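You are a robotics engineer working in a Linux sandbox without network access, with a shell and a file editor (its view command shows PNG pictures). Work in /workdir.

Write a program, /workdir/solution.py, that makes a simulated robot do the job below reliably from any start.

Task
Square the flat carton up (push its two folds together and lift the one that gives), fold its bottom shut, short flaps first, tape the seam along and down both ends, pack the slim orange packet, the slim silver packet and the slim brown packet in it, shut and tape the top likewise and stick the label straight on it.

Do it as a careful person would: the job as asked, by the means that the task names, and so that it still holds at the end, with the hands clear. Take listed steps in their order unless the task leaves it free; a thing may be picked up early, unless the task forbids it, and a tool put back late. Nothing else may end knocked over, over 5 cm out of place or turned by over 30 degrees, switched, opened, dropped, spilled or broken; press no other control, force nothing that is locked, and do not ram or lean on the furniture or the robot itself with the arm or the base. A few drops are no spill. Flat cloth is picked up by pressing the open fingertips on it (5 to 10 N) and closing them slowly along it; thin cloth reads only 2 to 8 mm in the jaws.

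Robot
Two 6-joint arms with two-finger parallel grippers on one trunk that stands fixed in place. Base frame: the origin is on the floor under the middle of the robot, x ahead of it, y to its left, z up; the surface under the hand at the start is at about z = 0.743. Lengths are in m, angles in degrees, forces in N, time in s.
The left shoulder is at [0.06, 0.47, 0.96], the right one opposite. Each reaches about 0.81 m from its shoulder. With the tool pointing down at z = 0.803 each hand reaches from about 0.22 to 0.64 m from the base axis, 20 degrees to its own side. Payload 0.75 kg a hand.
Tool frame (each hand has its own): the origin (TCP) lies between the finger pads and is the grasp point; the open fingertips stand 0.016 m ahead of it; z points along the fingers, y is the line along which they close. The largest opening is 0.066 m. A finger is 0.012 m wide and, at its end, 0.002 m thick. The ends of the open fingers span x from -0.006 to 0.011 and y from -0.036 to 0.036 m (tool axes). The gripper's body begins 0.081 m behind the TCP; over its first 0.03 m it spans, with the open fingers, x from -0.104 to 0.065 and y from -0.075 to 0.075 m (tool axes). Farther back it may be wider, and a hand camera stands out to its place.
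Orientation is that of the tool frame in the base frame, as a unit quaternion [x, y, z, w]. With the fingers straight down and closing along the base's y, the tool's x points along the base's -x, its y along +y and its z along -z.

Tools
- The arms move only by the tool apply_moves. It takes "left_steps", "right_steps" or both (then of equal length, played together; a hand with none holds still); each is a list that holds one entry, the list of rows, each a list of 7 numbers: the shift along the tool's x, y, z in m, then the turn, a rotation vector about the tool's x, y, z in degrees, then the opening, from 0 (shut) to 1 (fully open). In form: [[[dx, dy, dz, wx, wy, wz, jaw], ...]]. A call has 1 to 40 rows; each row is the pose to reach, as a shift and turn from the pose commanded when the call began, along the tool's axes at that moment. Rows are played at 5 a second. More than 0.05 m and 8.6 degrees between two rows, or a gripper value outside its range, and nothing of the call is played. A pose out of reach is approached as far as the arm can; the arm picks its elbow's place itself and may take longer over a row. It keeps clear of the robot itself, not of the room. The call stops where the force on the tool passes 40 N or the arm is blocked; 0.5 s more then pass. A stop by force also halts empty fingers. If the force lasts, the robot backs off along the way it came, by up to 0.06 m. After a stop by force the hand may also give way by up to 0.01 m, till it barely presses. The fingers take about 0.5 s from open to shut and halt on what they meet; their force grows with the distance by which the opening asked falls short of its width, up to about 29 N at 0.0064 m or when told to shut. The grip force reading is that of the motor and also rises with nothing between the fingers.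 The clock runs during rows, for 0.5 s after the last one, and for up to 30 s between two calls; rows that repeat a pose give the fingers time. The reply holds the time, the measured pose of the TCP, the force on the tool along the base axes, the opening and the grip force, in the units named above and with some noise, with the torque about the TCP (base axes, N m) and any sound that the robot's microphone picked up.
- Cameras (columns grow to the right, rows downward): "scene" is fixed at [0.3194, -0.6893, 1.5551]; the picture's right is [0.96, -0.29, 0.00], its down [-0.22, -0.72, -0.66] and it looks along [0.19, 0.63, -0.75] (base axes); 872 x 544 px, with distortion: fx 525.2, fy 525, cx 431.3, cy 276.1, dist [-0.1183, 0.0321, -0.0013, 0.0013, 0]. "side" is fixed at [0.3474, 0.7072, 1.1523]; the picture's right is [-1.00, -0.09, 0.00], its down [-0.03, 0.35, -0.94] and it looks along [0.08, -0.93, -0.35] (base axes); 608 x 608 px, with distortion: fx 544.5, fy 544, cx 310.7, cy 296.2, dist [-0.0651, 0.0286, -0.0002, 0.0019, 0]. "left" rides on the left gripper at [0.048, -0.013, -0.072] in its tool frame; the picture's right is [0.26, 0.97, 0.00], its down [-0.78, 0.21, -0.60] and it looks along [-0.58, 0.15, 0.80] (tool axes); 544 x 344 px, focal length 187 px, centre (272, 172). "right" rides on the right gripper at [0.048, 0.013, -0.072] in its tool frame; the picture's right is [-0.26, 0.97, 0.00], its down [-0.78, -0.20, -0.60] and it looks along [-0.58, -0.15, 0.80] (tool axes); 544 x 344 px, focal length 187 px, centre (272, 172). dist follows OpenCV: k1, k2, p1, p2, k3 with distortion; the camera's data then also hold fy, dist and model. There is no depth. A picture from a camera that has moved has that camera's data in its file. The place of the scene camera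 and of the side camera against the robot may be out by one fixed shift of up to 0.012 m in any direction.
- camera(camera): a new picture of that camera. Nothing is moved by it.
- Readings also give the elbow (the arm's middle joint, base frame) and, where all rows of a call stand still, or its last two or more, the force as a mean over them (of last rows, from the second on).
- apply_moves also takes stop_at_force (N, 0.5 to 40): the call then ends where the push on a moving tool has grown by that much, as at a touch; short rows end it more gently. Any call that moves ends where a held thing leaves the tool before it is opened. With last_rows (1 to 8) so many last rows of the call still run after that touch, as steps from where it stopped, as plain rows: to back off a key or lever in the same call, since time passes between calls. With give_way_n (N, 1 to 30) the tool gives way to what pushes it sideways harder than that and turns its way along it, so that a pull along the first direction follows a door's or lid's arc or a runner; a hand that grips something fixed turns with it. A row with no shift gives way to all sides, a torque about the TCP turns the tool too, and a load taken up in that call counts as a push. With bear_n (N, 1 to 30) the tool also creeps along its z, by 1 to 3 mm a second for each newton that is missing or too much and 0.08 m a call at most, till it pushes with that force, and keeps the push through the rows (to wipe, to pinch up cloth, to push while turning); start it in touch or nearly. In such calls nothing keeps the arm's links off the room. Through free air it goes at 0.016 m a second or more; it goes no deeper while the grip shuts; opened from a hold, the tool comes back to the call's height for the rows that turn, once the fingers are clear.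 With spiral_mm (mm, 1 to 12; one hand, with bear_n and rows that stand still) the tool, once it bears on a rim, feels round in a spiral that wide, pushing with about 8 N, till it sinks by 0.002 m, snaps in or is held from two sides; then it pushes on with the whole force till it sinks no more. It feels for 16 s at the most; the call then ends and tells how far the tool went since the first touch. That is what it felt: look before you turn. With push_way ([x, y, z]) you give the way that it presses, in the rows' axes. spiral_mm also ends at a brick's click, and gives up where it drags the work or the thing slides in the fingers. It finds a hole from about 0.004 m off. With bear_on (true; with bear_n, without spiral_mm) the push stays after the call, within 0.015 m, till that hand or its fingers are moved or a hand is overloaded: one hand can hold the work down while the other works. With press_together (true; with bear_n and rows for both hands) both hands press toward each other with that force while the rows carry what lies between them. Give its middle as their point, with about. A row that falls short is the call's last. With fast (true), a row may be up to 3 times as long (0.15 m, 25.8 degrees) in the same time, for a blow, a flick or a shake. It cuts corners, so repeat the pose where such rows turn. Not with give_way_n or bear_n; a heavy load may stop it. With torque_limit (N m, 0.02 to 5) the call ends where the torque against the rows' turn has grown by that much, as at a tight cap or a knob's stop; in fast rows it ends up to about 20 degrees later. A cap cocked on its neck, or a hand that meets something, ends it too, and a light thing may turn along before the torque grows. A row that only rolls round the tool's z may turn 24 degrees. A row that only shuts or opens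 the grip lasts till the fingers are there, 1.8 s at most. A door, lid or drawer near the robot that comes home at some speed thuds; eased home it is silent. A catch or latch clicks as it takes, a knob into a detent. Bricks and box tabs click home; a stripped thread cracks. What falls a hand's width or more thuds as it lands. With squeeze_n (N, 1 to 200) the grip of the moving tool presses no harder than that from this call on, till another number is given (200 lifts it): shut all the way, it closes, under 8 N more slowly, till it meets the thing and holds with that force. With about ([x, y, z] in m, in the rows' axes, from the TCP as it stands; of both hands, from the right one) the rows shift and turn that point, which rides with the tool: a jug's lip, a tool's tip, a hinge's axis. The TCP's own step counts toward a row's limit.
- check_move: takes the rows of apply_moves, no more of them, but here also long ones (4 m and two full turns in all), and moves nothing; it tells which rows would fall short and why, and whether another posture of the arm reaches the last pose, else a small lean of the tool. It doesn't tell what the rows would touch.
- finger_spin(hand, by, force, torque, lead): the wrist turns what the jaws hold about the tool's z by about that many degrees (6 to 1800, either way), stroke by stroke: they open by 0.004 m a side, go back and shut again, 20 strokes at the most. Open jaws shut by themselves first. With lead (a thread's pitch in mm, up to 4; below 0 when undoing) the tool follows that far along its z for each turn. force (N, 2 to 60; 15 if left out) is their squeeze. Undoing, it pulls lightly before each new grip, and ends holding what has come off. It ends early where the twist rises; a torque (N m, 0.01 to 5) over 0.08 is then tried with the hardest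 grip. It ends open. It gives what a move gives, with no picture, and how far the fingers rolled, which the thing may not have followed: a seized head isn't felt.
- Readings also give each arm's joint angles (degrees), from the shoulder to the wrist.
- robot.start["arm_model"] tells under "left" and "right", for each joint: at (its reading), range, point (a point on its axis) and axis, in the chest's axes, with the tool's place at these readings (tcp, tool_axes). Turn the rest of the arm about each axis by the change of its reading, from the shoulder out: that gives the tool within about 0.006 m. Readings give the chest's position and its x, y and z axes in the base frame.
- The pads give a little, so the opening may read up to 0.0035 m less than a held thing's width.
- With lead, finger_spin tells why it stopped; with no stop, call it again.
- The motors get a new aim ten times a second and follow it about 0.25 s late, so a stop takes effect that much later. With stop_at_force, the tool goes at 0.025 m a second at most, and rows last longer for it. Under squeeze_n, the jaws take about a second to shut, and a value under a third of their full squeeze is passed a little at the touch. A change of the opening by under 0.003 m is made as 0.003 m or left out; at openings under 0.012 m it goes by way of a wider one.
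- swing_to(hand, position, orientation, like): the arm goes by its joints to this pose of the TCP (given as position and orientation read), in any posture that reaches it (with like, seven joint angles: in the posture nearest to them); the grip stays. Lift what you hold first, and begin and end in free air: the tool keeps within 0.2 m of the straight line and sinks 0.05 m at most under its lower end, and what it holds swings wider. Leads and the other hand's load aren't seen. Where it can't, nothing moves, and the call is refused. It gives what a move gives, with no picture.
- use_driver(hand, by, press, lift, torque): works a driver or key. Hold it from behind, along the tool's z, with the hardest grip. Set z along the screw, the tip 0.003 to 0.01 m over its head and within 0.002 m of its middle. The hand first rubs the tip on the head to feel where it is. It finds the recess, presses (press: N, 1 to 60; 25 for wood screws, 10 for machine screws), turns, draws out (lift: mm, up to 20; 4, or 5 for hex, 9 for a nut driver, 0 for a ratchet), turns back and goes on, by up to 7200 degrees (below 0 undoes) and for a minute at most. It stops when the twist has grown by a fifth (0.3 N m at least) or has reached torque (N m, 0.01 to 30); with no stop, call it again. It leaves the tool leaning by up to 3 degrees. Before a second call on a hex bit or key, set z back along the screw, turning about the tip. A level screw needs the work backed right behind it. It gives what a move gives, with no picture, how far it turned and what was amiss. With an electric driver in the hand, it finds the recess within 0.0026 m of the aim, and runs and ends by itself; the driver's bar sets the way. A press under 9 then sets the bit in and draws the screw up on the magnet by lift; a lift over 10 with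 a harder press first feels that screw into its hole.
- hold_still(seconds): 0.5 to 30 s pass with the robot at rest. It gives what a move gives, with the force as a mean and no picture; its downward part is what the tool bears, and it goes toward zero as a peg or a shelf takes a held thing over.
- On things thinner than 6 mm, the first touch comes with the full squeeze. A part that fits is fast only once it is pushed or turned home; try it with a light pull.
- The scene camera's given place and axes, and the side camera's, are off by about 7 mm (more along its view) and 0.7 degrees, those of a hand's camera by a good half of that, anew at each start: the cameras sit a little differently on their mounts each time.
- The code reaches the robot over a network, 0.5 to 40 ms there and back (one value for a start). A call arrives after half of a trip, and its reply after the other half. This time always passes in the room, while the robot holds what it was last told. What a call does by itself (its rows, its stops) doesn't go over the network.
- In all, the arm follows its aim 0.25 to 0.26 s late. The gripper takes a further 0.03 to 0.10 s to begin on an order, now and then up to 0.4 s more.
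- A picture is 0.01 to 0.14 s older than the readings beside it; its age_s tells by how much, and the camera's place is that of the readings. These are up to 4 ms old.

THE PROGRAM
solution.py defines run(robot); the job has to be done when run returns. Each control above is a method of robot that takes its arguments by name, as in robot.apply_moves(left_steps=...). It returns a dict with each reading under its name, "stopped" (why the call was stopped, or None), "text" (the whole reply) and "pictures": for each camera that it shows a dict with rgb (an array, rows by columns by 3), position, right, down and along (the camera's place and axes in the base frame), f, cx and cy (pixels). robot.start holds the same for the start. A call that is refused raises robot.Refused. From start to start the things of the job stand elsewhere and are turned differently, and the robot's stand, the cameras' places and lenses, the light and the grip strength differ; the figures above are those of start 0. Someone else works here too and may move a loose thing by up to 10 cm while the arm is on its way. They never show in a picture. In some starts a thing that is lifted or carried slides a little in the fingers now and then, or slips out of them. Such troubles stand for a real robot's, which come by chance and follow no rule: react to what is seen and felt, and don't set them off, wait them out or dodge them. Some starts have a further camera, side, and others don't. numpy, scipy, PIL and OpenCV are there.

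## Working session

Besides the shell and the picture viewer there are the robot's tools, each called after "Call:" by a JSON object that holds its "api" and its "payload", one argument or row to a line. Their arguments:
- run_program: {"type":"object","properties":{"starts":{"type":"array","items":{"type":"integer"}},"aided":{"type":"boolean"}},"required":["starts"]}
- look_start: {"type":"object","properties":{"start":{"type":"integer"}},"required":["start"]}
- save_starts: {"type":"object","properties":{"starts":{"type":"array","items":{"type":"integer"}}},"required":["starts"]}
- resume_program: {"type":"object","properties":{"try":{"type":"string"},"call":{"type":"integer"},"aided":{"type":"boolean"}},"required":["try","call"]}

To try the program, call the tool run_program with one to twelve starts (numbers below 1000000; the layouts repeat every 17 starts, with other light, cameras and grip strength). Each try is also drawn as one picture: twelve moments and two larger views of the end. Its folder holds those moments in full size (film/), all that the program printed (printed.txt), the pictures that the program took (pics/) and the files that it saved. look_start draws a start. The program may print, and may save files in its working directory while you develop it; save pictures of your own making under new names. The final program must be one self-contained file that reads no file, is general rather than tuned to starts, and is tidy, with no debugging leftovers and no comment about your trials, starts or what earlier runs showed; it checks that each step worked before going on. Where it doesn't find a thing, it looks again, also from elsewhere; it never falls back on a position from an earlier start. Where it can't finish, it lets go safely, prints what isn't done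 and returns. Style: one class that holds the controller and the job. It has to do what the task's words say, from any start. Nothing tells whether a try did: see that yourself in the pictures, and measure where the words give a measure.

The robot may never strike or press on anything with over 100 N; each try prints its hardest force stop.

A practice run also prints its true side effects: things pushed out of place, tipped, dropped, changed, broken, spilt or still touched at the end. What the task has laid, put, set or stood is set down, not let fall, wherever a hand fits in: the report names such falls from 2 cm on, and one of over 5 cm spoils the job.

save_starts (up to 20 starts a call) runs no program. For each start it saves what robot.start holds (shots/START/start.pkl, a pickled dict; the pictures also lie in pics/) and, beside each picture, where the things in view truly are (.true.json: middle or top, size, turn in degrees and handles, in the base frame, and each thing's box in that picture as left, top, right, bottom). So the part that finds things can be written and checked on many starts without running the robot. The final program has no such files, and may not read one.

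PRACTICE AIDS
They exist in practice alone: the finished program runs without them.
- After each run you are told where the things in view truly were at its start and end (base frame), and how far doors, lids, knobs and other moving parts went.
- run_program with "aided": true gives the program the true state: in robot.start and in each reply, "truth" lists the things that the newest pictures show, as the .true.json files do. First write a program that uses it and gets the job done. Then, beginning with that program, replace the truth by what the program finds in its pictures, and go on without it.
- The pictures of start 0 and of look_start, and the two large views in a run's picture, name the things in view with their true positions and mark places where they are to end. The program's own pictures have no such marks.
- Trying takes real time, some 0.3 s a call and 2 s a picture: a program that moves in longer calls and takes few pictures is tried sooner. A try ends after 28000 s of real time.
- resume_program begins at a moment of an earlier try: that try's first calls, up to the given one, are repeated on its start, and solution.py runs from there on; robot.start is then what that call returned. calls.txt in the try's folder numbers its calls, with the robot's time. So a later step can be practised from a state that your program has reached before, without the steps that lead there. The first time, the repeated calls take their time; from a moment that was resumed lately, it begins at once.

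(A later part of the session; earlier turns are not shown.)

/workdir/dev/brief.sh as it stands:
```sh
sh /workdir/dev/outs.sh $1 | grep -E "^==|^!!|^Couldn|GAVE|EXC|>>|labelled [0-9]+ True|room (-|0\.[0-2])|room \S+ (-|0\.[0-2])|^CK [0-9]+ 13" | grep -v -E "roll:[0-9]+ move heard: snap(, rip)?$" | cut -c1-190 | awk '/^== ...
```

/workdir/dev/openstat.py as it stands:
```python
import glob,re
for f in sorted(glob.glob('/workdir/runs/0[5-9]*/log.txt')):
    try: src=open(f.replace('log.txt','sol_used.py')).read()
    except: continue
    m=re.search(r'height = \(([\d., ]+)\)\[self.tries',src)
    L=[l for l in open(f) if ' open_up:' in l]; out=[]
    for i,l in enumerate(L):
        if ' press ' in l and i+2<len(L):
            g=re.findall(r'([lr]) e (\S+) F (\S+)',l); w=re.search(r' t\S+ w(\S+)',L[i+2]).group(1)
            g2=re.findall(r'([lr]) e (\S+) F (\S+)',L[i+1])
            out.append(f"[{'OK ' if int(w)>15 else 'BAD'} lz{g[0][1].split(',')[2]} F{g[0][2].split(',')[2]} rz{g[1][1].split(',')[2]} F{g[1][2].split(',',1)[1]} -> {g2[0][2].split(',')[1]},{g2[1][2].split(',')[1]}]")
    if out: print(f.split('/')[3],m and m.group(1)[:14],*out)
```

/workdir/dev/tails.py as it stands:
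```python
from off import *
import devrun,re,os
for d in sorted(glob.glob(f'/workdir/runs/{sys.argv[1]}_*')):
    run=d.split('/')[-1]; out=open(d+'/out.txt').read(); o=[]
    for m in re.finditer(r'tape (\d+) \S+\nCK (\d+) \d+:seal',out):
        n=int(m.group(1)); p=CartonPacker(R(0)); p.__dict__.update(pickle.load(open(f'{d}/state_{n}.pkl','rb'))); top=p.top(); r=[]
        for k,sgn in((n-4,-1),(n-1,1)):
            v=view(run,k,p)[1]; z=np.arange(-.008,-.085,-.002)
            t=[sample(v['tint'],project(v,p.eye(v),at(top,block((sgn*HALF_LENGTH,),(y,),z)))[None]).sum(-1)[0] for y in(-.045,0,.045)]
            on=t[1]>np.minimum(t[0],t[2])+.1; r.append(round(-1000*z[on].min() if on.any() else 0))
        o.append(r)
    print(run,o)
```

Call:
{"api": "run_program", "payload": {
  "starts": [65,31,48,75,77,81,82,72],
  "aided": true
}}

```text
start 65: the program ran to its end; ended at 1360 s after 825 calls; force stops 0; side effects: none; picture: runs/094_start65/film.png
truly, at the start (base frame, m): flat carton middle [0.5, -0.123, 0.747], turned -98.0 degrees; slim orange packet middle [0.393, 0.112, 0.757], turned -93.0 degrees; flat carton inside top [0.456, -0.117, 0.834], turned -98.0 degrees; slim silver packet middle [0.487, 0.093, 0.757], turned 81.0 degrees; slim brown packet middle [0.564, 0.087, 0.757], turned -94.0 degrees; label middle [0.647, 0.071, 0.82], turned -93.0 degrees; flat carton left bottom flap middle [0.416, -0.076, 0.754], turned to 0.0 degrees (shut 90.0, open 0.0); flat carton front bottom flap middle [0.407, -0.11, 0.747], turned to 0.0 degrees (shut 90.0, open 0.0); flat carton left wall middle [0.505, -0.088, 0.754], turned to 2.0 degrees (shut 90.0, open 0.0); flat carton back bottom flap middle [0.383, -0.278, 0.757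], turned to 0.0 degrees (shut 90.0, open 0.0); flat carton right bottom flap middle [0.383, -0.314, 0.75], turned to -0.0 degrees (shut 90.0, open 0.0); label feeder middle [0.673, 0.07, 0.783], turned -93.0 degrees; flat carton back wall middle [0.476, -0.291, 0.757], turned to 178.0 degrees (shut 90.0, open 0.0); flat carton left top flap middle [0.594, -0.101, 0.754], turned to 0.0 degrees (shut 90.0, open 0.0); flat carton right wall middle [0.472, -0.326, 0.75], turned to 2.0 degrees (shut 90.0, open 0.0)
truly, at the end (base frame, m): flat carton middle [0.465, -0.005, 0.797], turned -25.0 degrees; slim orange packet middle [0.481, -0.044, 0.763], turned -25.0 degrees; slim silver packet middle [0.395, -0.132, 0.764], turned 154.0 degrees; slim brown packet middle [0.429, -0.084, 0.764], turned -25.0 degrees; label middle [0.388, -0.106, 0.85], turned -115.0 degrees; flat carton back wall middle [0.388, -0.161, 0.797], turned to 89.2 degrees (shut 90.0, open 0.0); flat carton back top flap middle [0.407, -0.122, 0.848], turned to 90.2 degrees (shut 90.0, open 0.0); flat carton left top flap middle [0.355, -0.05, 0.844], turned to 89.9 degrees (shut 90.0, open 0.0); flat carton front top flap middle [0.446, -0.044, 0.848], turned to 90.2 degrees (shut 90.0, open 0.0); flat carton left wall middle [0.316, -0.031, 0.797], turned to 90.8 degrees (shut 90.0, open 0.0); flat carton right top flap middle [0.498, -0.116, 0.844], turned to 89.9 degrees (shut 90.0, open 0.0); flat carton back bottom flap middle [0.407, -0.122, 0.747], turned to 90.0 degrees (shut 90.0, open 0.0); flat carton right wall middle [0.537, -0.135, 0.797], turned to 90.8 degrees (shut 90.0, open 0.0); flat carton left bottom flap middle [0.355, -0.05, 0.751], turned to 89.7 degrees (shut 90.0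, open 0.0); flat carton front bottom flap middle [0.446, -0.044, 0.747], turned to 90.0 degrees (shut 90.0, open 0.0); flat carton right bottom flap middle [0.498, -0.116, 0.751], turned to 89.7 degrees (shut 90.0, open 0.0)
truly, parts that move: flat carton left bottom flap turns from 90 (shut) to 0 (open) degrees: 0 at the start, 0 to 151.8 on the way, 89.7 at the end; flat carton front bottom flap turns from 90 (shut) to 0 (open) degrees: 0 at the start, 0 to 90.3 on the way, 90 at the end; flat carton left wall turns from 90 (shut) to 0 (open) degrees: 2 at the start, 2 to 135 on the way, 90.8 at the end; flat carton back bottom flap turns from 90 (shut) to 0 (open) degrees: 0 at the start, -2.1 to 90.4 on the way, 90 at the end; flat carton right bottom flap turns from 90 (shut) to 0 (open) degrees: -0 at the start, -0 to 148.5 on the way, 89.7 at the end; flat carton back wall turns from 90 (shut) to 0 (open) degrees: 178 at the start, 45 to 178 on the way, 89.2 at the end; flat carton left top flap turns from 90 (shut) to 0 (open) degrees: 0 at the start, 0 to 142.7 on the way, 89.9 at the end; flat carton right wall turns from 90 (shut) to 0 (open) degrees: 2 at the start, 2 to 135 on the way, 90.8 at the end

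start 31: the program ran to its end; ended at 246 s after 171 calls; force stops 0; side effects: none; picture: runs/094_start31/film.png
truly, at the start (base frame, m): flat carton middle [0.472, 0.228, 0.739], turned -53.0 degrees; slim orange packet middle [0.23, 0.318, 0.748], turned -48.0 degrees; flat carton inside top [0.437, 0.201, 0.825], turned -53.0 degrees; slim silver packet middle [0.311, 0.372, 0.748], turned 126.0 degrees; slim brown packet middle [0.369, 0.422, 0.748], turned -49.0 degrees; label middle [0.439, 0.469, 0.812], turned -48.0 degrees; flat carton front bottom flap middle [0.397, 0.171, 0.739], turned to 0.0 degrees (shut 90.0, open 0.0); label feeder middle [0.458, 0.487, 0.774], turned -48.0 degrees; flat carton back bottom flap middle [0.5, 0.036, 0.749], turned to 0.0 degrees (shut 90.0, open 0.0); flat carton left bottom flap middle [0.379, 0.202, 0.746], turned to 0.0 degrees (shut 90.0, open 0.0); flat carton right bottom flap middle [0.524, 0.01, 0.742], turned to -0.0 degrees (shut 90.0, open 0.0); flat carton left wall middle [0.451, 0.256, 0.746], turned to 2.0 degrees (shut 90.0, open 0.0); flat carton left top flap middle [0.523, 0.31, 0.746], turned to 0.0 degrees (shut 90.0, open 0.0); flat carton back wall middle [0.575, 0.093, 0.749], turned to 178.0 degrees (shut 90.0, open 0.0); flat carton front top flap middle [0.547, 0.285, 0.739], turned to 0.0 degrees (shut 90.0, open 0.0); flat carton right wall middle [0.596, 0.064, 0.742], turned to 2.0 degrees (shut 90.0, open 0.0)
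truly, at the end (base frame, m): slim orange packet middle [0.23, 0.318, 0.748], turned -48.0 degrees; flat carton inside top [0.437, 0.201, 0.825], turned -53.0 degrees; slim silver packet middle [0.311, 0.372, 0.748], turned 126.0 degrees; slim brown packet middle [0.369, 0.422, 0.748], turned -49.0 degrees; label middle [0.439, 0.469, 0.812], turned -48.0 degrees; flat carton left bottom flap middle [0.379, 0.202, 0.746], turned to 0.0 degrees (shut 90.0, open 0.0); flat carton left wall middle [0.451, 0.256, 0.746], turned to 2.0 degrees (shut 90.0, open 0.0); flat carton front bottom flap middle [0.397, 0.171, 0.739], turned to 0.0 degrees (shut 90.0, open 0.0); flat carton left top flap middle [0.523, 0.31, 0.746], turned to 0.0 degrees (shut 90.0, open 0.0); flat carton front top flap middle [0.547, 0.285, 0.739], turned to 0.0 degrees (shut 90.0, open 0.0); label feeder middle [0.458, 0.487, 0.774], turned -48.0 degrees; flat carton back bottom flap middle [0.5, 0.036, 0.749], turned to 0.0 degrees (shut 90.0, open 0.0); flat carton back wall middle [0.575, 0.093, 0.749], turned to 178.0 degrees (shut 90.0, open 0.0); flat carton right bottom flap middle [0.524, 0.01, 0.742], turned to -0.0 degrees (shut 90.0, open 0.0); flat carton back top flap middle [0.649, 0.149, 0.749], turned to 0.0 degrees (shut 90.0, open 0.0)
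truly, parts that move: flat carton front bottom flap turns from 90 (shut) to 0 (open) degrees: 0 at the start, 0 to 0 on the way, 0 at the end; flat carton back bottom flap turns from 90 (shut) to 0 (open) degrees: 0 at the start, 0 to 0 on the way, 0 at the end; flat carton left bottom flap turns from 90 (shut) to 0 (open) degrees: 0 at the start, 0 to 0 on the way, 0 at the end; flat carton right bottom flap turns from 90 (shut) to 0 (open) degrees: -0 at the start, -0 to -0 on the way, -0 at the end; flat carton left wall turns from 90 (shut) to 0 (open) degrees: 2 at the start, 2 to 2 on the way, 2 at the end; flat carton left top flap turns from 90 (shut) to 0 (open) degrees: 0 at the start, 0 to 0 on the way, 0 at the end; flat carton back wall turns from 90 (shut) to 0 (open) degrees: 178 at the start, 178 to 178 on the way, 178 at the end; flat carton front top flap turns from 90 (shut) to 0 (open) degrees: 0 at the start, 0 to 0 on the way, 0 at the end

start 48: the program ran to its end; ended at 240 s after 170 calls; force stops 0; side effects: none; picture: runs/094_start48/film.png
truly, at the start (base frame, m): flat carton middle [0.472, 0.228, 0.734], turned -53.0 degrees; slim orange packet middle [0.23, 0.318, 0.744], turned -48.0 degrees; flat carton inside top [0.437, 0.201, 0.821], turned -53.0 degrees; slim silver packet middle [0.311, 0.372, 0.744], turned 126.0 degrees; slim brown packet middle [0.369, 0.422, 0.744], turned -49.0 degrees; label middle [0.439, 0.469, 0.808], turned -48.0 degrees; flat carton front bottom flap middle [0.397, 0.171, 0.734], turned to 0.0 degrees (shut 90.0, open 0.0); flat carton left bottom flap middle [0.379, 0.202, 0.741], turned to 0.0 degrees (shut 90.0, open 0.0); flat carton back bottom flap middle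 [0.5, 0.036, 0.744], turned to 0.0 degrees (shut 90.0, open 0.0); label feeder middle [0.458, 0.486, 0.77], turned -48.0 degrees; flat carton right bottom flap middle [0.524, 0.01, 0.737], turned to -0.0 degrees (shut 90.0, open 0.0); flat carton left wall middle [0.451, 0.256, 0.741], turned to 2.0 degrees (shut 90.0, open 0.0); flat carton back wall middle [0.575, 0.092, 0.744], turned to 178.0 degrees (shut 90.0, open 0.0); flat carton right wall middle [0.596, 0.064, 0.737], turned to 2.0 degrees (shut 90.0, open 0.0); flat carton left top flap middle [0.523, 0.31, 0.741], turned to 0.0 degrees (shut 90.0, open 0.0); flat carton front top flap middle [0.547, 0.284, 0.734], turned to 0.0 degrees (shut 90.0, open 0.0)
truly, at the end (base frame, m): flat carton middle [0.472, 0.228, 0.734], turned -53.0 degrees; slim orange packet middle [0.23, 0.318, 0.744], turned -48.0 degrees; flat carton inside top [0.437, 0.201, 0.821], turned -53.0 degrees; slim silver packet middle [0.311, 0.372, 0.744], turned 126.0 degrees; slim brown packet middle [0.369, 0.422, 0.744], turned -49.0 degrees; label middle [0.439, 0.469, 0.808], turned -48.0 degrees; flat carton left bottom flap middle [0.379, 0.202, 0.741], turned to 0.0 degrees (shut 90.0, open 0.0); flat carton left wall middle [0.451, 0.256, 0.741], turned to 2.0 degrees (shut 90.0, open 0.0); flat carton front bottom flap middle [0.397, 0.171, 0.734], turned to 0.0 degrees (shut 90.0, open 0.0); flat carton left top flap middle [0.523, 0.31, 0.741], turned to 0.0 degrees (shut 90.0, open 0.0); flat carton front top flap middle [0.547, 0.284, 0.734], turned to 0.0 degrees (shut 90.0, open 0.0); label feeder middle [0.458, 0.486, 0.77], turned -48.0 degrees; flat carton back bottom flap middle [0.5, 0.036, 0.744], turned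 to 0.0 degrees (shut 90.0, open 0.0); flat carton back wall middle [0.575, 0.092, 0.744], turned to 178.0 degrees (shut 90.0, open 0.0); flat carton right bottom flap middle [0.524, 0.01, 0.737], turned to -0.0 degrees (shut 90.0, open 0.0); flat carton back top flap middle [0.65, 0.149, 0.744], turned to 0.0 degrees (shut 90.0, open 0.0)
truly, parts that move: flat carton front bottom flap turns from 90 (shut) to 0 (open) degrees: 0 at the start, 0 to 0 on the way, 0 at the end; flat carton left bottom flap turns from 90 (shut) to 0 (open) degrees: 0 at the start, 0 to 0 on the way, 0 at the end; flat carton back bottom flap turns from 90 (shut) to 0 (open) degrees: 0 at the start, 0 to 0 on the way, 0 at the end; flat carton right bottom flap turns from 90 (shut) to 0 (open) degrees: -0 at the start, -0 to -0 on the way, -0 at the end; flat carton left wall turns from 90 (shut) to 0 (open) degrees: 2 at the start, 2 to 2 on the way, 2 at the end; flat carton back wall turns from 90 (shut) to 0 (open) degrees: 178 at the start, 178 to 178 on the way, 178 at the end; flat carton right wall turns from 90 (shut) to 0 (open) degrees: 2 at the start, 2 to 2 on the way, 2 at the end; flat carton left top flap turns from 90 (shut) to 0 (open) degrees: 0 at the start, 0 to 0 on the way, 0 at the end

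start 75: the program ran to its end; ended at 1231 s after 746 calls; force stops 0; side effects: none; picture: runs/094_start75/film.png
truly, at the start (base frame, m): flat carton middle [0.422, 0.0, 0.744], turned -101.0 degrees; slim orange packet middle [0.269, 0.298, 0.754], turned 94.0 degrees; flat carton inside top [0.378, 0.008, 0.831], turned -101.0 degrees; slim silver packet middle [0.362, 0.264, 0.754], turned 89.0 degrees; slim brown packet middle [0.45, 0.231, 0.754], turned -87.0 degrees; label middle [0.56, 0.212, 0.817], turned -107.0 degrees; flat carton left bottom flap middle [0.341, 0.052, 0.751], turned to 0.0 degrees (shut 90.0, open 0.0); flat carton front bottom flap middle [0.33, 0.018, 0.744], turned to 0.0 degrees (shut 90.0, open 0.0); flat carton left wall middle [0.429, 0.034, 0.751], turned to 2.0 degrees (shut 90.0, open 0.0); flat carton back bottom flap middle [0.297, -0.149, 0.754], turned to 0.0 degrees (shut 90.0, open 0.0); flat carton right bottom flap middle [0.294, -0.184, 0.747], turned to -0.0 degrees (shut 90.0, open 0.0); flat carton back wall middle [0.389, -0.167, 0.754], turned to 178.0 degrees (shut 90.0, open 0.0); flat carton left top flap middle [0.517, 0.017, 0.751], turned to 0.0 degrees (shut 90.0, open 0.0); flat carton front top flap middle [0.514, -0.019, 0.744], turned to 0.0 degrees (shut 90.0, open 0.0); flat carton right wall middle [0.382, -0.202, 0.747], turned to 2.0 degrees (shut 90.0, open 0.0); flat carton back top flap middle [0.481, -0.185, 0.754], turned to 0.0 degrees (shut 90.0, open 0.0)
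truly, at the end (base frame, m): flat carton middle [0.448, -0.004, 0.795], turned -26.0 degrees; slim orange packet middle [0.435, -0.031, 0.761], turned -26.0 degrees; flat carton inside top [0.41, -0.083, 0.75], turned -26.0 degrees; slim silver packet middle [0.387, -0.136, 0.761], turned 154.0 degrees; slim brown packet middle [0.437, -0.096, 0.761], turned -26.0 degrees; label middle [0.371, -0.104, 0.847], turned -114.0 degrees; flat carton back top flap middle [0.388, -0.121, 0.845], turned to 90.2 degrees (shut 90.0, open 0.0); flat carton back wall middle [0.37, -0.159, 0.795], turned to 89.0 degrees (shut 90.0, open 0.0); red tape gun middle [0.481, -0.419, 0.771], turned 14.0 degrees; flat carton left top flap middle [0.338, -0.048, 0.841], turned to 90.0 degrees (shut 90.0, open 0.0); flat carton front top flap middle [0.429, -0.043, 0.845], turned to 90.2 degrees (shut 90.0, open 0.0); flat carton left wall middle [0.299, -0.029, 0.795], turned to 91.0 degrees (shut 90.0, open 0.0); flat carton right top flap middle [0.48, -0.116, 0.841], turned to 90.0 degrees (shut 90.0, open 0.0); label feeder middle [0.585, 0.204, 0.78], turned -107.0 degrees; flat carton right wall middle [0.518, -0.135, 0.795], turned to 91.0 degrees (shut 90.0, open 0.0); flat carton back bottom flap middle [0.388, -0.121, 0.744], turned to 90.0 degrees (shut 90.0, open 0.0)
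truly, parts that move: flat carton left bottom flap turns from 90 (shut) to 0 (open) degrees: 0 at the start, 0 to 157.9 on the way, 89.7 at the end; flat carton front bottom flap turns from 90 (shut) to 0 (open) degrees: 0 at the start, 0 to 90.4 on the way, 90.3 at the end; flat carton left wall turns from 90 (shut) to 0 (open) degrees: 2 at the start, 2 to 135 on the way, 91 at the end; flat carton back bottom flap turns from 90 (shut) to 0 (open) degrees: 0 at the start, -0.1 to 90.5 on the way, 90 at the end; flat carton right bottom flap turns from 90 (shut) to 0 (open) degrees: -0 at the start, -0 to 147.9 on the way, 89.7 at the end; flat carton back wall turns from 90 (shut) to 0 (open) degrees: 178 at the start, 45 to 178 on the way, 89 at the end; flat carton left top flap turns from 90 (shut) to 0 (open) degrees: 0 at the start, 0 to 148.1 on the way, 90 at the end; flat carton front top flap turns from 90 (shut) to 0 (open) degrees: 0 at the start, -1.5 to 90.3 on the way, 90.2 at the end

start 77: the program ran to its end; ended at 1242 s after 762 calls; force stops 0; side effects: none; picture: runs/094_start77/film.png
truly, at the start (base frame, m): flat carton middle [0.421, -0.06, 0.748], turned -77.0 degrees; slim orange packet middle [0.27, 0.178, 0.758], turned -89.0 degrees; flat carton inside top [0.377, -0.07, 0.835], turned -77.0 degrees; slim silver packet middle [0.358, 0.155, 0.758], turned -100.0 degrees; slim brown packet middle [0.443, 0.211, 0.758], turned -85.0 degrees; label middle [0.55, 0.215, 0.822], turned -83.0 degrees; label feeder middle [0.576, 0.218, 0.784], turned -83.0 degrees; flat carton left bottom flap middle [0.325, -0.046, 0.755], turned to 0.0 degrees (shut 90.0, open 0.0); flat carton front bottom flap middle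 [0.329, -0.081, 0.748], turned to 0.0 degrees (shut 90.0, open 0.0); flat carton left wall middle [0.413, -0.026, 0.755], turned to 2.0 degrees (shut 90.0, open 0.0); flat carton left top flap middle [0.501, -0.006, 0.755], turned to 0.0 degrees (shut 90.0, open 0.0); flat carton front top flap middle [0.512, -0.039, 0.748], turned to 0.0 degrees (shut 90.0, open 0.0); flat carton back bottom flap middle [0.367, -0.246, 0.758], turned to 0.0 degrees (shut 90.0, open 0.0); flat carton back wall middle [0.459, -0.226, 0.758], turned to 178.0 degrees (shut 90.0, open 0.0); flat carton right bottom flap middle [0.379, -0.28, 0.751], turned to -0.0 degrees (shut 90.0, open 0.0); flat carton right wall middle [0.466, -0.26, 0.751], turned to 2.0 degrees (shut 90.0, open 0.0)
truly, at the end (base frame, m): flat carton middle [0.458, -0.008, 0.799], turned -24.0 degrees; slim orange packet middle [0.457, -0.039, 0.765], turned -24.0 degrees; flat carton inside top [0.423, -0.087, 0.754], turned -24.0 degrees; slim silver packet middle [0.407, -0.144, 0.765], turned -25.0 degrees; slim brown packet middle [0.428, -0.09, 0.765], turned -25.0 degrees; label middle [0.386, -0.115, 0.852], turned -114.0 degrees; flat carton back wall middle [0.39, -0.168, 0.799], turned to 91.1 degrees (shut 90.0, open 0.0); flat carton back top flap middle [0.408, -0.128, 0.85], turned to 90.2 degrees (shut 90.0, open 0.0); flat carton left top flap middle [0.353, -0.055, 0.846], turned to 90.3 degrees (shut 90.0, open 0.0); flat carton front top flap middle [0.441, -0.048, 0.85], turned to 90.2 degrees (shut 90.0, open 0.0); red tape gun middle [0.475, -0.463, 0.776], turned 24.0 degrees; flat carton left wall middle [0.313, -0.038, 0.799], turned to 88.9 degrees (shut 90.0, open 0.0); flat carton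 right top flap middle [0.496, -0.121, 0.846], turned to 90.0 degrees (shut 90.0, open 0.0); label feeder middle [0.576, 0.218, 0.784], turned -83.0 degrees; flat carton back bottom flap middle [0.408, -0.128, 0.748], turned to 90.0 degrees (shut 90.0, open 0.0); flat carton left bottom flap middle [0.353, -0.055, 0.752], turned to 89.7 degrees (shut 90.0, open 0.0)
truly, parts that move: flat carton left bottom flap turns from 90 (shut) to 0 (open) degrees: 0 at the start, 0 to 159.3 on the way, 89.7 at the end; flat carton front bottom flap turns from 90 (shut) to 0 (open) degrees: 0 at the start, -1 to 90.3 on the way, 90 at the end; flat carton left wall turns from 90 (shut) to 0 (open) degrees: 2 at the start, 2 to 135 on the way, 88.9 at the end; flat carton left top flap turns from 90 (shut) to 0 (open) degrees: 0 at the start, 0 to 148.9 on the way, 90.3 at the end; flat carton front top flap turns from 90 (shut) to 0 (open) degrees: 0 at the start, -0.3 to 90.3 on the way, 90.2 at the end; flat carton back bottom flap turns from 90 (shut) to 0 (open) degrees: 0 at the start, -0.7 to 90.3 on the way, 90 at the end; flat carton back wall turns from 90 (shut) to 0 (open) degrees: 178 at the start, 45 to 178 on the way, 91.1 at the end; flat carton right bottom flap turns from 90 (shut) to 0 (open) degrees: -0 at the start, -0.1 to 142 on the way, 89.7 at the end

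start 81: the program ran to its end; ended at 1346 s after 817 calls; force stops 0; side effects: none; picture: runs/094_start81/film.png
truly, at the start (base frame, m): flat carton middle [0.467, -0.079, 0.75], turned -74.0 degrees; slim orange packet middle [0.31, 0.198, 0.759], turned -93.0 degrees; flat carton inside top [0.424, -0.091, 0.836], turned -74.0 degrees; slim silver packet middle [0.403, 0.145, 0.759], turned -92.0 degrees; slim brown packet middle [0.494, 0.213, 0.759], turned -88.0 degrees; label middle [0.63, 0.18, 0.823], turned -56.0 degrees; flat carton left bottom flap middle [0.371, -0.069, 0.757], turned to 0.0 degrees (shut 90.0, open 0.0); flat carton front bottom flap middle [0.377, -0.104, 0.75], turned to 0.0 degrees (shut 90.0, open 0.0); flat carton left wall middle [0.458, -0.045, 0.757], turned to 2.0 degrees (shut 90.0, open 0.0); flat carton back bottom flap middle [0.422, -0.268, 0.759], turned to 0.0 degrees (shut 90.0, open 0.0); label feeder middle [0.651, 0.194, 0.785], turned -56.0 degrees; flat carton right bottom flap middle [0.435, -0.301, 0.753], turned to -0.0 degrees (shut 90.0, open 0.0); flat carton left top flap middle [0.544, -0.021, 0.757], turned to 0.0 degrees (shut 90.0, open 0.0); flat carton back wall middle [0.512, -0.243, 0.759], turned to 178.0 degrees (shut 90.0, open 0.0); flat carton front top flap middle [0.557, -0.054, 0.75], turned to 0.0 degrees (shut 90.0, open 0.0); flat carton right wall middle [0.522, -0.277, 0.753], turned to 2.0 degrees (shut 90.0, open 0.0)
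truly, at the end (base frame, m): flat carton middle [0.45, -0.004, 0.8], turned -25.0 degrees; slim orange packet middle [0.441, -0.032, 0.767], turned -25.0 degrees; flat carton inside top [0.414, -0.083, 0.756], turned -25.0 degrees; slim silver packet middle [0.4, -0.141, 0.767], turned -25.0 degrees; slim brown packet middle [0.421, -0.087, 0.767], turned -24.0 degrees; label middle [0.379, -0.108, 0.853], turned -115.0 degrees; flat carton back wall middle [0.381, -0.164, 0.8], turned to 91.5 degrees (shut 90.0, open 0.0); flat carton back top flap middle [0.399, -0.125, 0.851], turned to 90.2 degrees (shut 90.0, open 0.0); flat carton left top flap middle [0.345, -0.05, 0.847], turned to 90.5 degrees (shut 90.0, open 0.0); flat carton front top flap middle [0.432, -0.044, 0.851], turned to 90.2 degrees (shut 90.0, open 0.0); flat carton left wall middle [0.305, -0.033, 0.8], turned to 88.5 degrees (shut 90.0, open 0.0); flat carton right top flap middle [0.487, -0.118, 0.847], turned to 90.0 degrees (shut 90.0, open 0.0); red tape gun middle [0.527, -0.473, 0.777], turned 16.0 degrees; flat carton back bottom flap middle [0.399, -0.125, 0.75], turned to 90.0 degrees (shut 90.0, open 0.0); flat carton right wall middle [0.526, -0.136, 0.8], turned to 88.5 degrees (shut 90.0, open 0.0); flat carton left bottom flap middle [0.345, -0.05, 0.753], turned to 89.7 degrees (shut 90.0, open 0.0)
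truly, parts that move: flat carton left bottom flap turns from 90 (shut) to 0 (open) degrees: 0 at the start, 0 to 151.9 on the way, 89.7 at the end; flat carton front bottom flap turns from 90 (shut) to 0 (open) degrees: 0 at the start, -0.4 to 90.3 on the way, 90 at the end; flat carton left wall turns from 90 (shut) to 0 (open) degrees: 2 at the start, 2 to 135 on the way, 88.5 at the end; flat carton back bottom flap turns from 90 (shut) to 0 (open) degrees: 0 at the start, -1.2 to 90.4 on the way, 90 at the end; flat carton right bottom flap turns from 90 (shut) to 0 (open) degrees: -0 at the start, -0.1 to 148.2 on the way, 89.7 at the end; flat carton left top flap turns from 90 (shut) to 0 (open) degrees: 0 at the start, 0 to 149.2 on the way, 90.5 at the end; flat carton back wall turns from 90 (shut) to 0 (open) degrees: 178 at the start, 45 to 178 on the way, 91.5 at the end; flat carton front top flap turns from 90 (shut) to 0 (open) degrees: 0 at the start, -0.3 to 90.3 on the way, 90.2 at the end

start 82: the program ran to its end; ended at 1365 s after 847 calls; force stops 0; side effects: none; picture: runs/094_start82/film.png
truly, at the start (base frame, m): flat carton middle [0.5, -0.123, 0.747], turned -98.0 degrees; slim orange packet middle [0.393, 0.112, 0.757], turned -93.0 degrees; flat carton inside top [0.456, -0.117, 0.834], turned -98.0 degrees; slim silver packet middle [0.487, 0.093, 0.757], turned 81.0 degrees; slim brown packet middle [0.564, 0.087, 0.757], turned -94.0 degrees; label middle [0.647, 0.071, 0.821], turned -93.0 degrees; flat carton left bottom flap middle [0.416, -0.076, 0.754], turned to 0.0 degrees (shut 90.0, open 0.0); flat carton front bottom flap middle [0.407, -0.11, 0.747], turned to 0.0 degrees (shut 90.0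, open 0.0); flat carton back bottom flap middle [0.383, -0.278, 0.757], turned to 0.0 degrees (shut 90.0, open 0.0); flat carton left wall middle [0.505, -0.088, 0.754], turned to 2.0 degrees (shut 90.0, open 0.0); flat carton right bottom flap middle [0.382, -0.314, 0.75], turned to -0.0 degrees (shut 90.0, open 0.0); flat carton back wall middle [0.476, -0.291, 0.757], turned to 178.0 degrees (shut 90.0, open 0.0); flat carton right wall middle [0.472, -0.326, 0.75], turned to 2.0 degrees (shut 90.0, open 0.0); flat carton left top flap middle [0.594, -0.101, 0.754], turned to 0.0 degrees (shut 90.0, open 0.0); flat carton front top flap middle [0.593, -0.136, 0.747], turned to 0.0 degrees (shut 90.0, open 0.0)
truly, at the end (base frame, m): flat carton middle [0.467, -0.01, 0.798], turned -26.0 degrees; slim orange packet middle [0.465, -0.041, 0.764], turned -26.0 degrees; flat carton inside top [0.428, -0.088, 0.753], turned -26.0 degrees; slim silver packet middle [0.392, -0.133, 0.764], turned 154.0 degrees; slim brown packet middle [0.429, -0.088, 0.764], turned -26.0 degrees; label middle [0.386, -0.111, 0.85], turned -116.0 degrees; flat carton back wall middle [0.387, -0.164, 0.798], turned to 88.9 degrees (shut 90.0, open 0.0); flat carton back top flap middle [0.406, -0.125, 0.848], turned to 90.2 degrees (shut 90.0, open 0.0); flat carton left top flap middle [0.356, -0.053, 0.845], turned to 89.9 degrees (shut 90.0, open 0.0); flat carton front top flap middle [0.448, -0.049, 0.848], turned to 90.2 degrees (shut 90.0, open 0.0); flat carton left wall middle [0.318, -0.033, 0.798], turned to 91.1 degrees (shut 90.0, open 0.0); flat carton right top flap middle [0.498, -0.121, 0.845], turned to 89.9 degrees (shut 90.0, open 0.0); flat carton back bottom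 flap middle [0.406, -0.125, 0.747], turned to 90.0 degrees (shut 90.0, open 0.0); flat carton left bottom flap middle [0.356, -0.053, 0.751], turned to 89.7 degrees (shut 90.0, open 0.0); flat carton right wall middle [0.536, -0.141, 0.798], turned to 91.1 degrees (shut 90.0, open 0.0); flat carton front bottom flap middle [0.448, -0.049, 0.747], turned to 90.0 degrees (shut 90.0, open 0.0)
truly, parts that move: flat carton left bottom flap turns from 90 (shut) to 0 (open) degrees: 0 at the start, 0 to 154.7 on the way, 89.7 at the end; flat carton front bottom flap turns from 90 (shut) to 0 (open) degrees: 0 at the start, 0 to 90.3 on the way, 90 at the end; flat carton back bottom flap turns from 90 (shut) to 0 (open) degrees: 0 at the start, -0.8 to 90.4 on the way, 90 at the end; flat carton left wall turns from 90 (shut) to 0 (open) degrees: 2 at the start, 2 to 135 on the way, 91.1 at the end; flat carton right bottom flap turns from 90 (shut) to 0 (open) degrees: -0 at the start, -0 to 149.2 on the way, 89.7 at the end; flat carton back wall turns from 90 (shut) to 0 (open) degrees: 178 at the start, 45 to 178 on the way, 88.9 at the end; flat carton right wall turns from 90 (shut) to 0 (open) degrees: 2 at the start, 2 to 135 on the way, 91.1 at the end; flat carton left top flap turns from 90 (shut) to 0 (open) degrees: 0 at the start, 0 to 142.8 on the way, 89.9 at the end

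start 72: the program ran to its end; ended at 1394 s after 827 calls; force stops 0; side effects: none; picture: runs/094_start72/film.png
truly, at the start (base frame, m): flat carton middle [0.406, -0.068, 0.74], turned -66.0 degrees; slim orange packet middle [0.3, 0.144, 0.75], turned -87.0 degrees; flat carton inside top [0.365, -0.087, 0.827], turned -66.0 degrees; slim silver packet middle [0.382, 0.165, 0.75], turned -98.0 degrees; slim brown packet middle [0.505, 0.244, 0.75], turned 82.0 degrees; label middle [0.611, 0.204, 0.813], turned -78.0 degrees; flat carton left wall middle [0.391, -0.036, 0.747], turned to 2.0 degrees (shut 90.0, open 0.0); flat carton left bottom flap middle [0.309, -0.073, 0.747], turned to 0.0 degrees (shut 90.0, open 0.0); flat carton front bottom flap middle [0.32, -0.107, 0.74], turned to 0.0 degrees (shut 90.0, open 0.0); flat carton left top flap middle [0.473, 0.0, 0.747], turned to 0.0 degrees (shut 90.0, open 0.0); flat carton front top flap middle [0.491, -0.03, 0.74], turned to 0.0 degrees (shut 90.0, open 0.0); label feeder middle [0.636, 0.21, 0.776], turned -78.0 degrees; flat carton back wall middle [0.475, -0.224, 0.75], turned to 178.0 degrees (shut 90.0, open 0.0); flat carton back bottom flap middle [0.39, -0.262, 0.75], turned to 0.0 degrees (shut 90.0, open 0.0); flat carton back top flap middle [0.561, -0.185, 0.75], turned to 0.0 degrees (shut 90.0, open 0.0); flat carton right wall middle [0.49, -0.256, 0.743], turned to 2.0 degrees (shut 90.0, open 0.0)
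truly, at the end (base frame, m): flat carton middle [0.457, -0.004, 0.79], turned -23.0 degrees; slim orange packet middle [0.456, -0.034, 0.757], turned -23.0 degrees; slim silver packet middle [0.407, -0.14, 0.757], turned -23.0 degrees; slim brown packet middle [0.44, -0.092, 0.757], turned 156.0 degrees; label middle [0.389, -0.11, 0.843], turned -112.0 degrees; flat carton back wall middle [0.39, -0.164, 0.79], turned to 90.7 degrees (shut 90.0, open 0.0); flat carton back top flap middle [0.408, -0.124, 0.841], turned to 90.2 degrees (shut 90.0, open 0.0); flat carton left top flap middle [0.352, -0.052, 0.837], turned to 90.7 degrees (shut 90.0, open 0.0); flat carton front top flap middle [0.44, -0.044, 0.841], turned to 90.2 degrees (shut 90.0, open 0.0); flat carton left wall middle [0.312, -0.036, 0.79], turned to 89.3 degrees (shut 90.0, open 0.0); flat carton right top flap middle [0.496, -0.116, 0.837], turned to 90.0 degrees (shut 90.0, open 0.0); red tape gun middle [0.519, -0.454, 0.767], turned 9.0 degrees; flat carton back bottom flap middle [0.408, -0.124, 0.74], turned to 90.0 degrees (shut 90.0, open 0.0); flat carton left bottom flap middle [0.352, -0.052, 0.744], turned to 89.7 degrees (shut 90.0, open 0.0); flat carton right wall middle [0.536, -0.132, 0.79], turned to 89.3 degrees (shut 90.0, open 0.0); flat carton front bottom flap middle [0.44, -0.044, 0.74], turned to 90.0 degrees (shut 90.0, open 0.0)
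truly, parts that move: flat carton left wall turns from 90 (shut) to 0 (open) degrees: 2 at the start, 2 to 135 on the way, 89.3 at the end; flat carton left bottom flap turns from 90 (shut) to 0 (open) degrees: 0 at the start, 0 to 158.6 on the way, 89.7 at the end; flat carton front bottom flap turns from 90 (shut) to 0 (open) degrees: 0 at the start, -1.2 to 90.3 on the way, 90 at the end; flat carton left top flap turns from 90 (shut) to 0 (open) degrees: 0 at the start, 0 to 149.6 on the way, 90.7 at the end; flat carton front top flap turns from 90 (shut) to 0 (open) degrees: 0 at the start, -1.1 to 90.3 on the way, 90.2 at the end; flat carton back wall turns from 90 (shut) to 0 (open) degrees: 178 at the start, 45 to 178 on the way, 90.7 at the end; flat carton back bottom flap turns from 90 (shut) to 0 (open) degrees: 0 at the start, -0.2 to 90.3 on the way, 90 at the end; flat carton back top flap turns from 90 (shut) to 0 (open) degrees: 0 at the start, -0.4 to 90.3 on the way, 90.2 at the end
```

```bash
cd /workdir/dev; cp sol.py sol_094.py; sh brief.sh 094 | cut -c1-200; cd /tmp; /workdir/dev/py /workdir/dev/tails.py 094; cd /workdir/dev; ./py openstat.py | tail -6; ls ../runs/094_start31/pics | head -50 | tr '\n' ' '
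```

```text
== 094_start31
!! 88 ['open_carton:1476'] c 0.472,0.228,0.739 y-53 t0 w2 b0,-0,0,0 t0,-0,0,0
Couldn't open the carton: no part of the table is known to be within reach of both arms
!! 99 ['open_carton:1476'] c 0.472,0.228,0.739 y-53 t0 w2 b0,-0,0,0 t0,-0,0,0
Couldn't open the carton: no part of the table is known to be within reach of both arms
!! 110 ['open_carton:1476'] c 0.472,0.228,0.739 y-53 t0 w2 b0,-0,0,0 t0,-0,0,0
Couldn't open the carton: no part of the table is known to be within reach of both arms
!! 121 ['open_carton:1476'] c 0.472,0.228,0.739 y-53 t0 w2 b0,-0,0,0 t0,-0,0,0
Couldn't open the carton: no part of the table is known to be within reach of both arms
!! 132 ['open_carton:1476'] c 0.472,0.228,0.739 y-53 t0 w2 b0,-0,0,0 t0,-0,0,0
Couldn't open the carton: no part of the table is known to be within reach of both arms
!! 143 ['open_carton:1476'] c 0.472,0.228,0.739 y-53 t0 w2 b0,-0,0,0 t0,-0,0,0
Couldn't open the carton: no part of the table is known to be within reach of both arms
!! 154 ['open_carton:1476'] c 0.472,0.228,0.739 y-53 t0 w2 b0,-0,0,0 t0,-0,0,0
Couldn't open the carton: no part of the table is known to be within reach of both arms
== 094_start48
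!! 87 ['open_carton:1476'] c 0.472,0.228,0.734 y-53 t0 w2 b0,-0,0,0 t0,-0,0,0
Couldn't open the carton: no part of the table is known to be within reach of both arms
!! 98 ['open_carton:1476'] c 0.472,0.228,0.734 y-53 t0 w2 b0,-0,0,0 t0,-0,0,0
Couldn't open the carton: no part of the table is known to be within reach of both arms
!! 109 ['open_carton:1476'] c 0.472,0.228,0.734 y-53 t0 w2 b0,-0,0,0 t0,-0,0,0
Couldn't open the carton: no part of the table is known to be within reach of both arms
!! 120 ['open_carton:1476'] c 0.472,0.228,0.734 y-53 t0 w2 b0,-0,0,0 t0,-0,0,0
Couldn't open the carton: no part of the table is known to be within reach of both arms
!! 131 ['open_carton:1476'] c 0.472,0.228,0.734 y-53 t0 w2 b0,-0,0,0 t0,-0,0,0
Couldn't open the carton: no part of the table is known to be within reach of both arms
!! 142 ['open_carton:1476'] c 0.472,0.228,0.734 y-53 t0 w2 b0,-0,0,0 t0,-0,0,0
Couldn't open the carton: no part of the table is known to be within reach of both arms
!! 153 ['open_carton:1476'] c 0.472,0.228,0.734 y-53 t0 w2 b0,-0,0,0 t0,-0,0,0
Couldn't open the carton: no part of the table is known to be within reach of both arms
== 094_start65
   >> 428 lift:579 move stopped in row 6 (left hand): the held thing left the tool; the commanded pose is now the measured one
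!! 428 ['pack_packet:1541', 'pack:1343', 'lift:579', 'move:509'] c 0.465,-0.004,0.797 y-25 t90 w91 b90,90,90,90 t1,0,0,0
Couldn't pack the silver packet: stopped in row 6 (left hand): the held thing left the tool; the commanded pose is now the measured one
   >> 467 lift:579 move stopped in row 6 (left hand): the held thing left the tool; the commanded pose is now the measured one
!! 467 ['pack_packet:1541', 'pack:1343', 'lift:579', 'move:509'] c 0.465,-0.004,0.797 y-25 t90 w91 b90,90,90,90 t1,0,0,0
Couldn't pack the silver packet: stopped in row 6 (left hand): the held thing left the tool; the commanded pose is now the measured one
  > pack brown 0 [(0.03, 0, 28), (0, 0, 20)] l@1338 obst room -0.6 1.0
CK 734 13:seal t 1219.2 c 0.467,-0.003,0.797 y-25 t90 w91 b90,90,90,90 t90,90,90,90
  labelled 825 True score 0.87 true -27,-38,52 0
== 094_start72
!! 77 ['get_bearings:1466', 'survey:807'] c 0.406,-0.068,0.740 y-66 t0 w2 b0,-0,0,0 t0,-0,0,0
Couldn't find the carton: the pictures of the carton disagree
CK 739 13:seal t 1263.0 c 0.463,0.001,0.790 y-23 t90 w89 b90,90,90,90 t91,90,90,90
  labelled 827 True score 0.62 true -21,-38,52 1
== 094_start75
CK 655 13:seal t 1079.4 c 0.452,0.000,0.795 y-25 t90 w91 b90,90,90,90 t90,90,90,90
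  labelled 746 True score 0.62 true -25,-37,52 2
== 094_start77
  > pack brown 0 [(0.03, 170, 28), (0, 0, 20)] l@1340 obst room 0.1 1.0
CK 672 13:seal t 1109.7 c 0.463,-0.004,0.799 y-24 t90 w89 b90,90,90,90 t90,90,90,90
  labelled 762 True score 0.64 true -22,-41,53 0
== 094_start81
   >> 226 tape_seam:1266 travel heard: thud, thud
   >> 226 tape_seam:1266 travel stopped in row 7 (right hand): the held thing left the tool; the commanded pose is now the measured one
!! 226 ['seal:1511', 'tape_seam:1266', 'travel:527'] c 0.463,-0.026,0.884 y151 t90 w89 b92,90,88,88 t-0,0,1,3
Couldn't shut and tape the bottom: stopped in row 7 (right hand): the held thing left the tool; the commanded pose is now the measured one
CK 729 13:seal t 1213.1 c 0.456,0.001,0.800 y-25 t90 w88 b90,90,90,90 t91,90,90,90
  labelled 817 True score 0.88 true -20,-38,52 0
== 094_start82
  > pack brown 0 [(0.03, 0, 28), (0, 0, 20)] l@1338 obst room 0.2 1.0
!! 609 ['seal:1510', 'take_gun:1251', 'measure_hold:1166'] c 0.468,-0.008,0.798 y-26 t90 w91 b90,90,90,90 t90,90,90,90
Couldn't shut and tape the top: the tape gun hangs amiss
   >> 616 set_down:592 move stopped in row 13 (right hand): the held thing left the tool; the commanded pose is now the measured one
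!! 616 ['recover:608', 'set_down:592', 'move:509'] c 0.469,-0.008,0.798 y-26 t90 w91 b90,90,90,90 t88,88,53,53
Couldn't draw back: stopped in row 13 (right hand): the held thing left the tool; the commanded pose is now the measured one
CK 756 13:seal t 1232.5 c 0.469,-0.008,0.798 y-26 t90 w91 b90,90,90,90 t90,90,90,90
  labelled 847 True score 0.58 true -29,-40,52 0
094_start31 []
094_start48 []
094_start65 [[62, 58], [84, 84]]
094_start72 [[60, 60], [84, 84]]
094_start75 [[62, 58], [84, 84]]
094_start77 [[60, 58], [84, 84]]
094_start81 [[60, 60], [84, 84]]
094_start82 [[60, 58], [84, 84]]
094_start65 0.008, 0.007,  [OK  lz-0 F2 rz1 F-13,2 -> 22,-18]
094_start72 0.008, 0.007,  [OK  lz3 F2 rz-1 F-11,-1 -> 21,-17]
094_start75 0.008, 0.007,  [OK  lz1 F9 rz1 F-15,1 -> 22,-18]
094_start77 0.008, 0.007,  [OK  lz3 F2 rz-1 F-13,2 -> 21,-19]
094_start81 0.008, 0.007,  [OK  lz1 F1 rz-1 F-11,-2 -> 21,-19]
094_start82 0.008, 0.007,  [OK  lz-1 F2 rz-0 F-14,2 -> 21,-17]
000_left.json 000_left.png 000_right.json 000_right.png 000_scene.json 000_scene.png 000_side.json 000_side.png 002_scene.json 002_scene.png 003_side.json 003_side.png 005_scene.json 005_scene.png 006_side.json 006_side.png 012_left.json 012_left.png 016_left.json 016_left.png 020_left.json 020_left.png 023_left.json 023_left.png 027_left.json 027_left.png 032_left.json 032_left.png 036_left.json 036_left.png 039_left.json 039_left.png 043_left.json 043_left.png 047_left.json 047_left.png 052_right.json 052_right.png 056_right.json 056_right.png 060_right.json 060_right.png 064_right.json 064_right.png 069_right.json 069_right.png 073_right.json 073_right.png 076_right.json 076_right.png 
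```

View /workdir/runs/094_start31/film.png

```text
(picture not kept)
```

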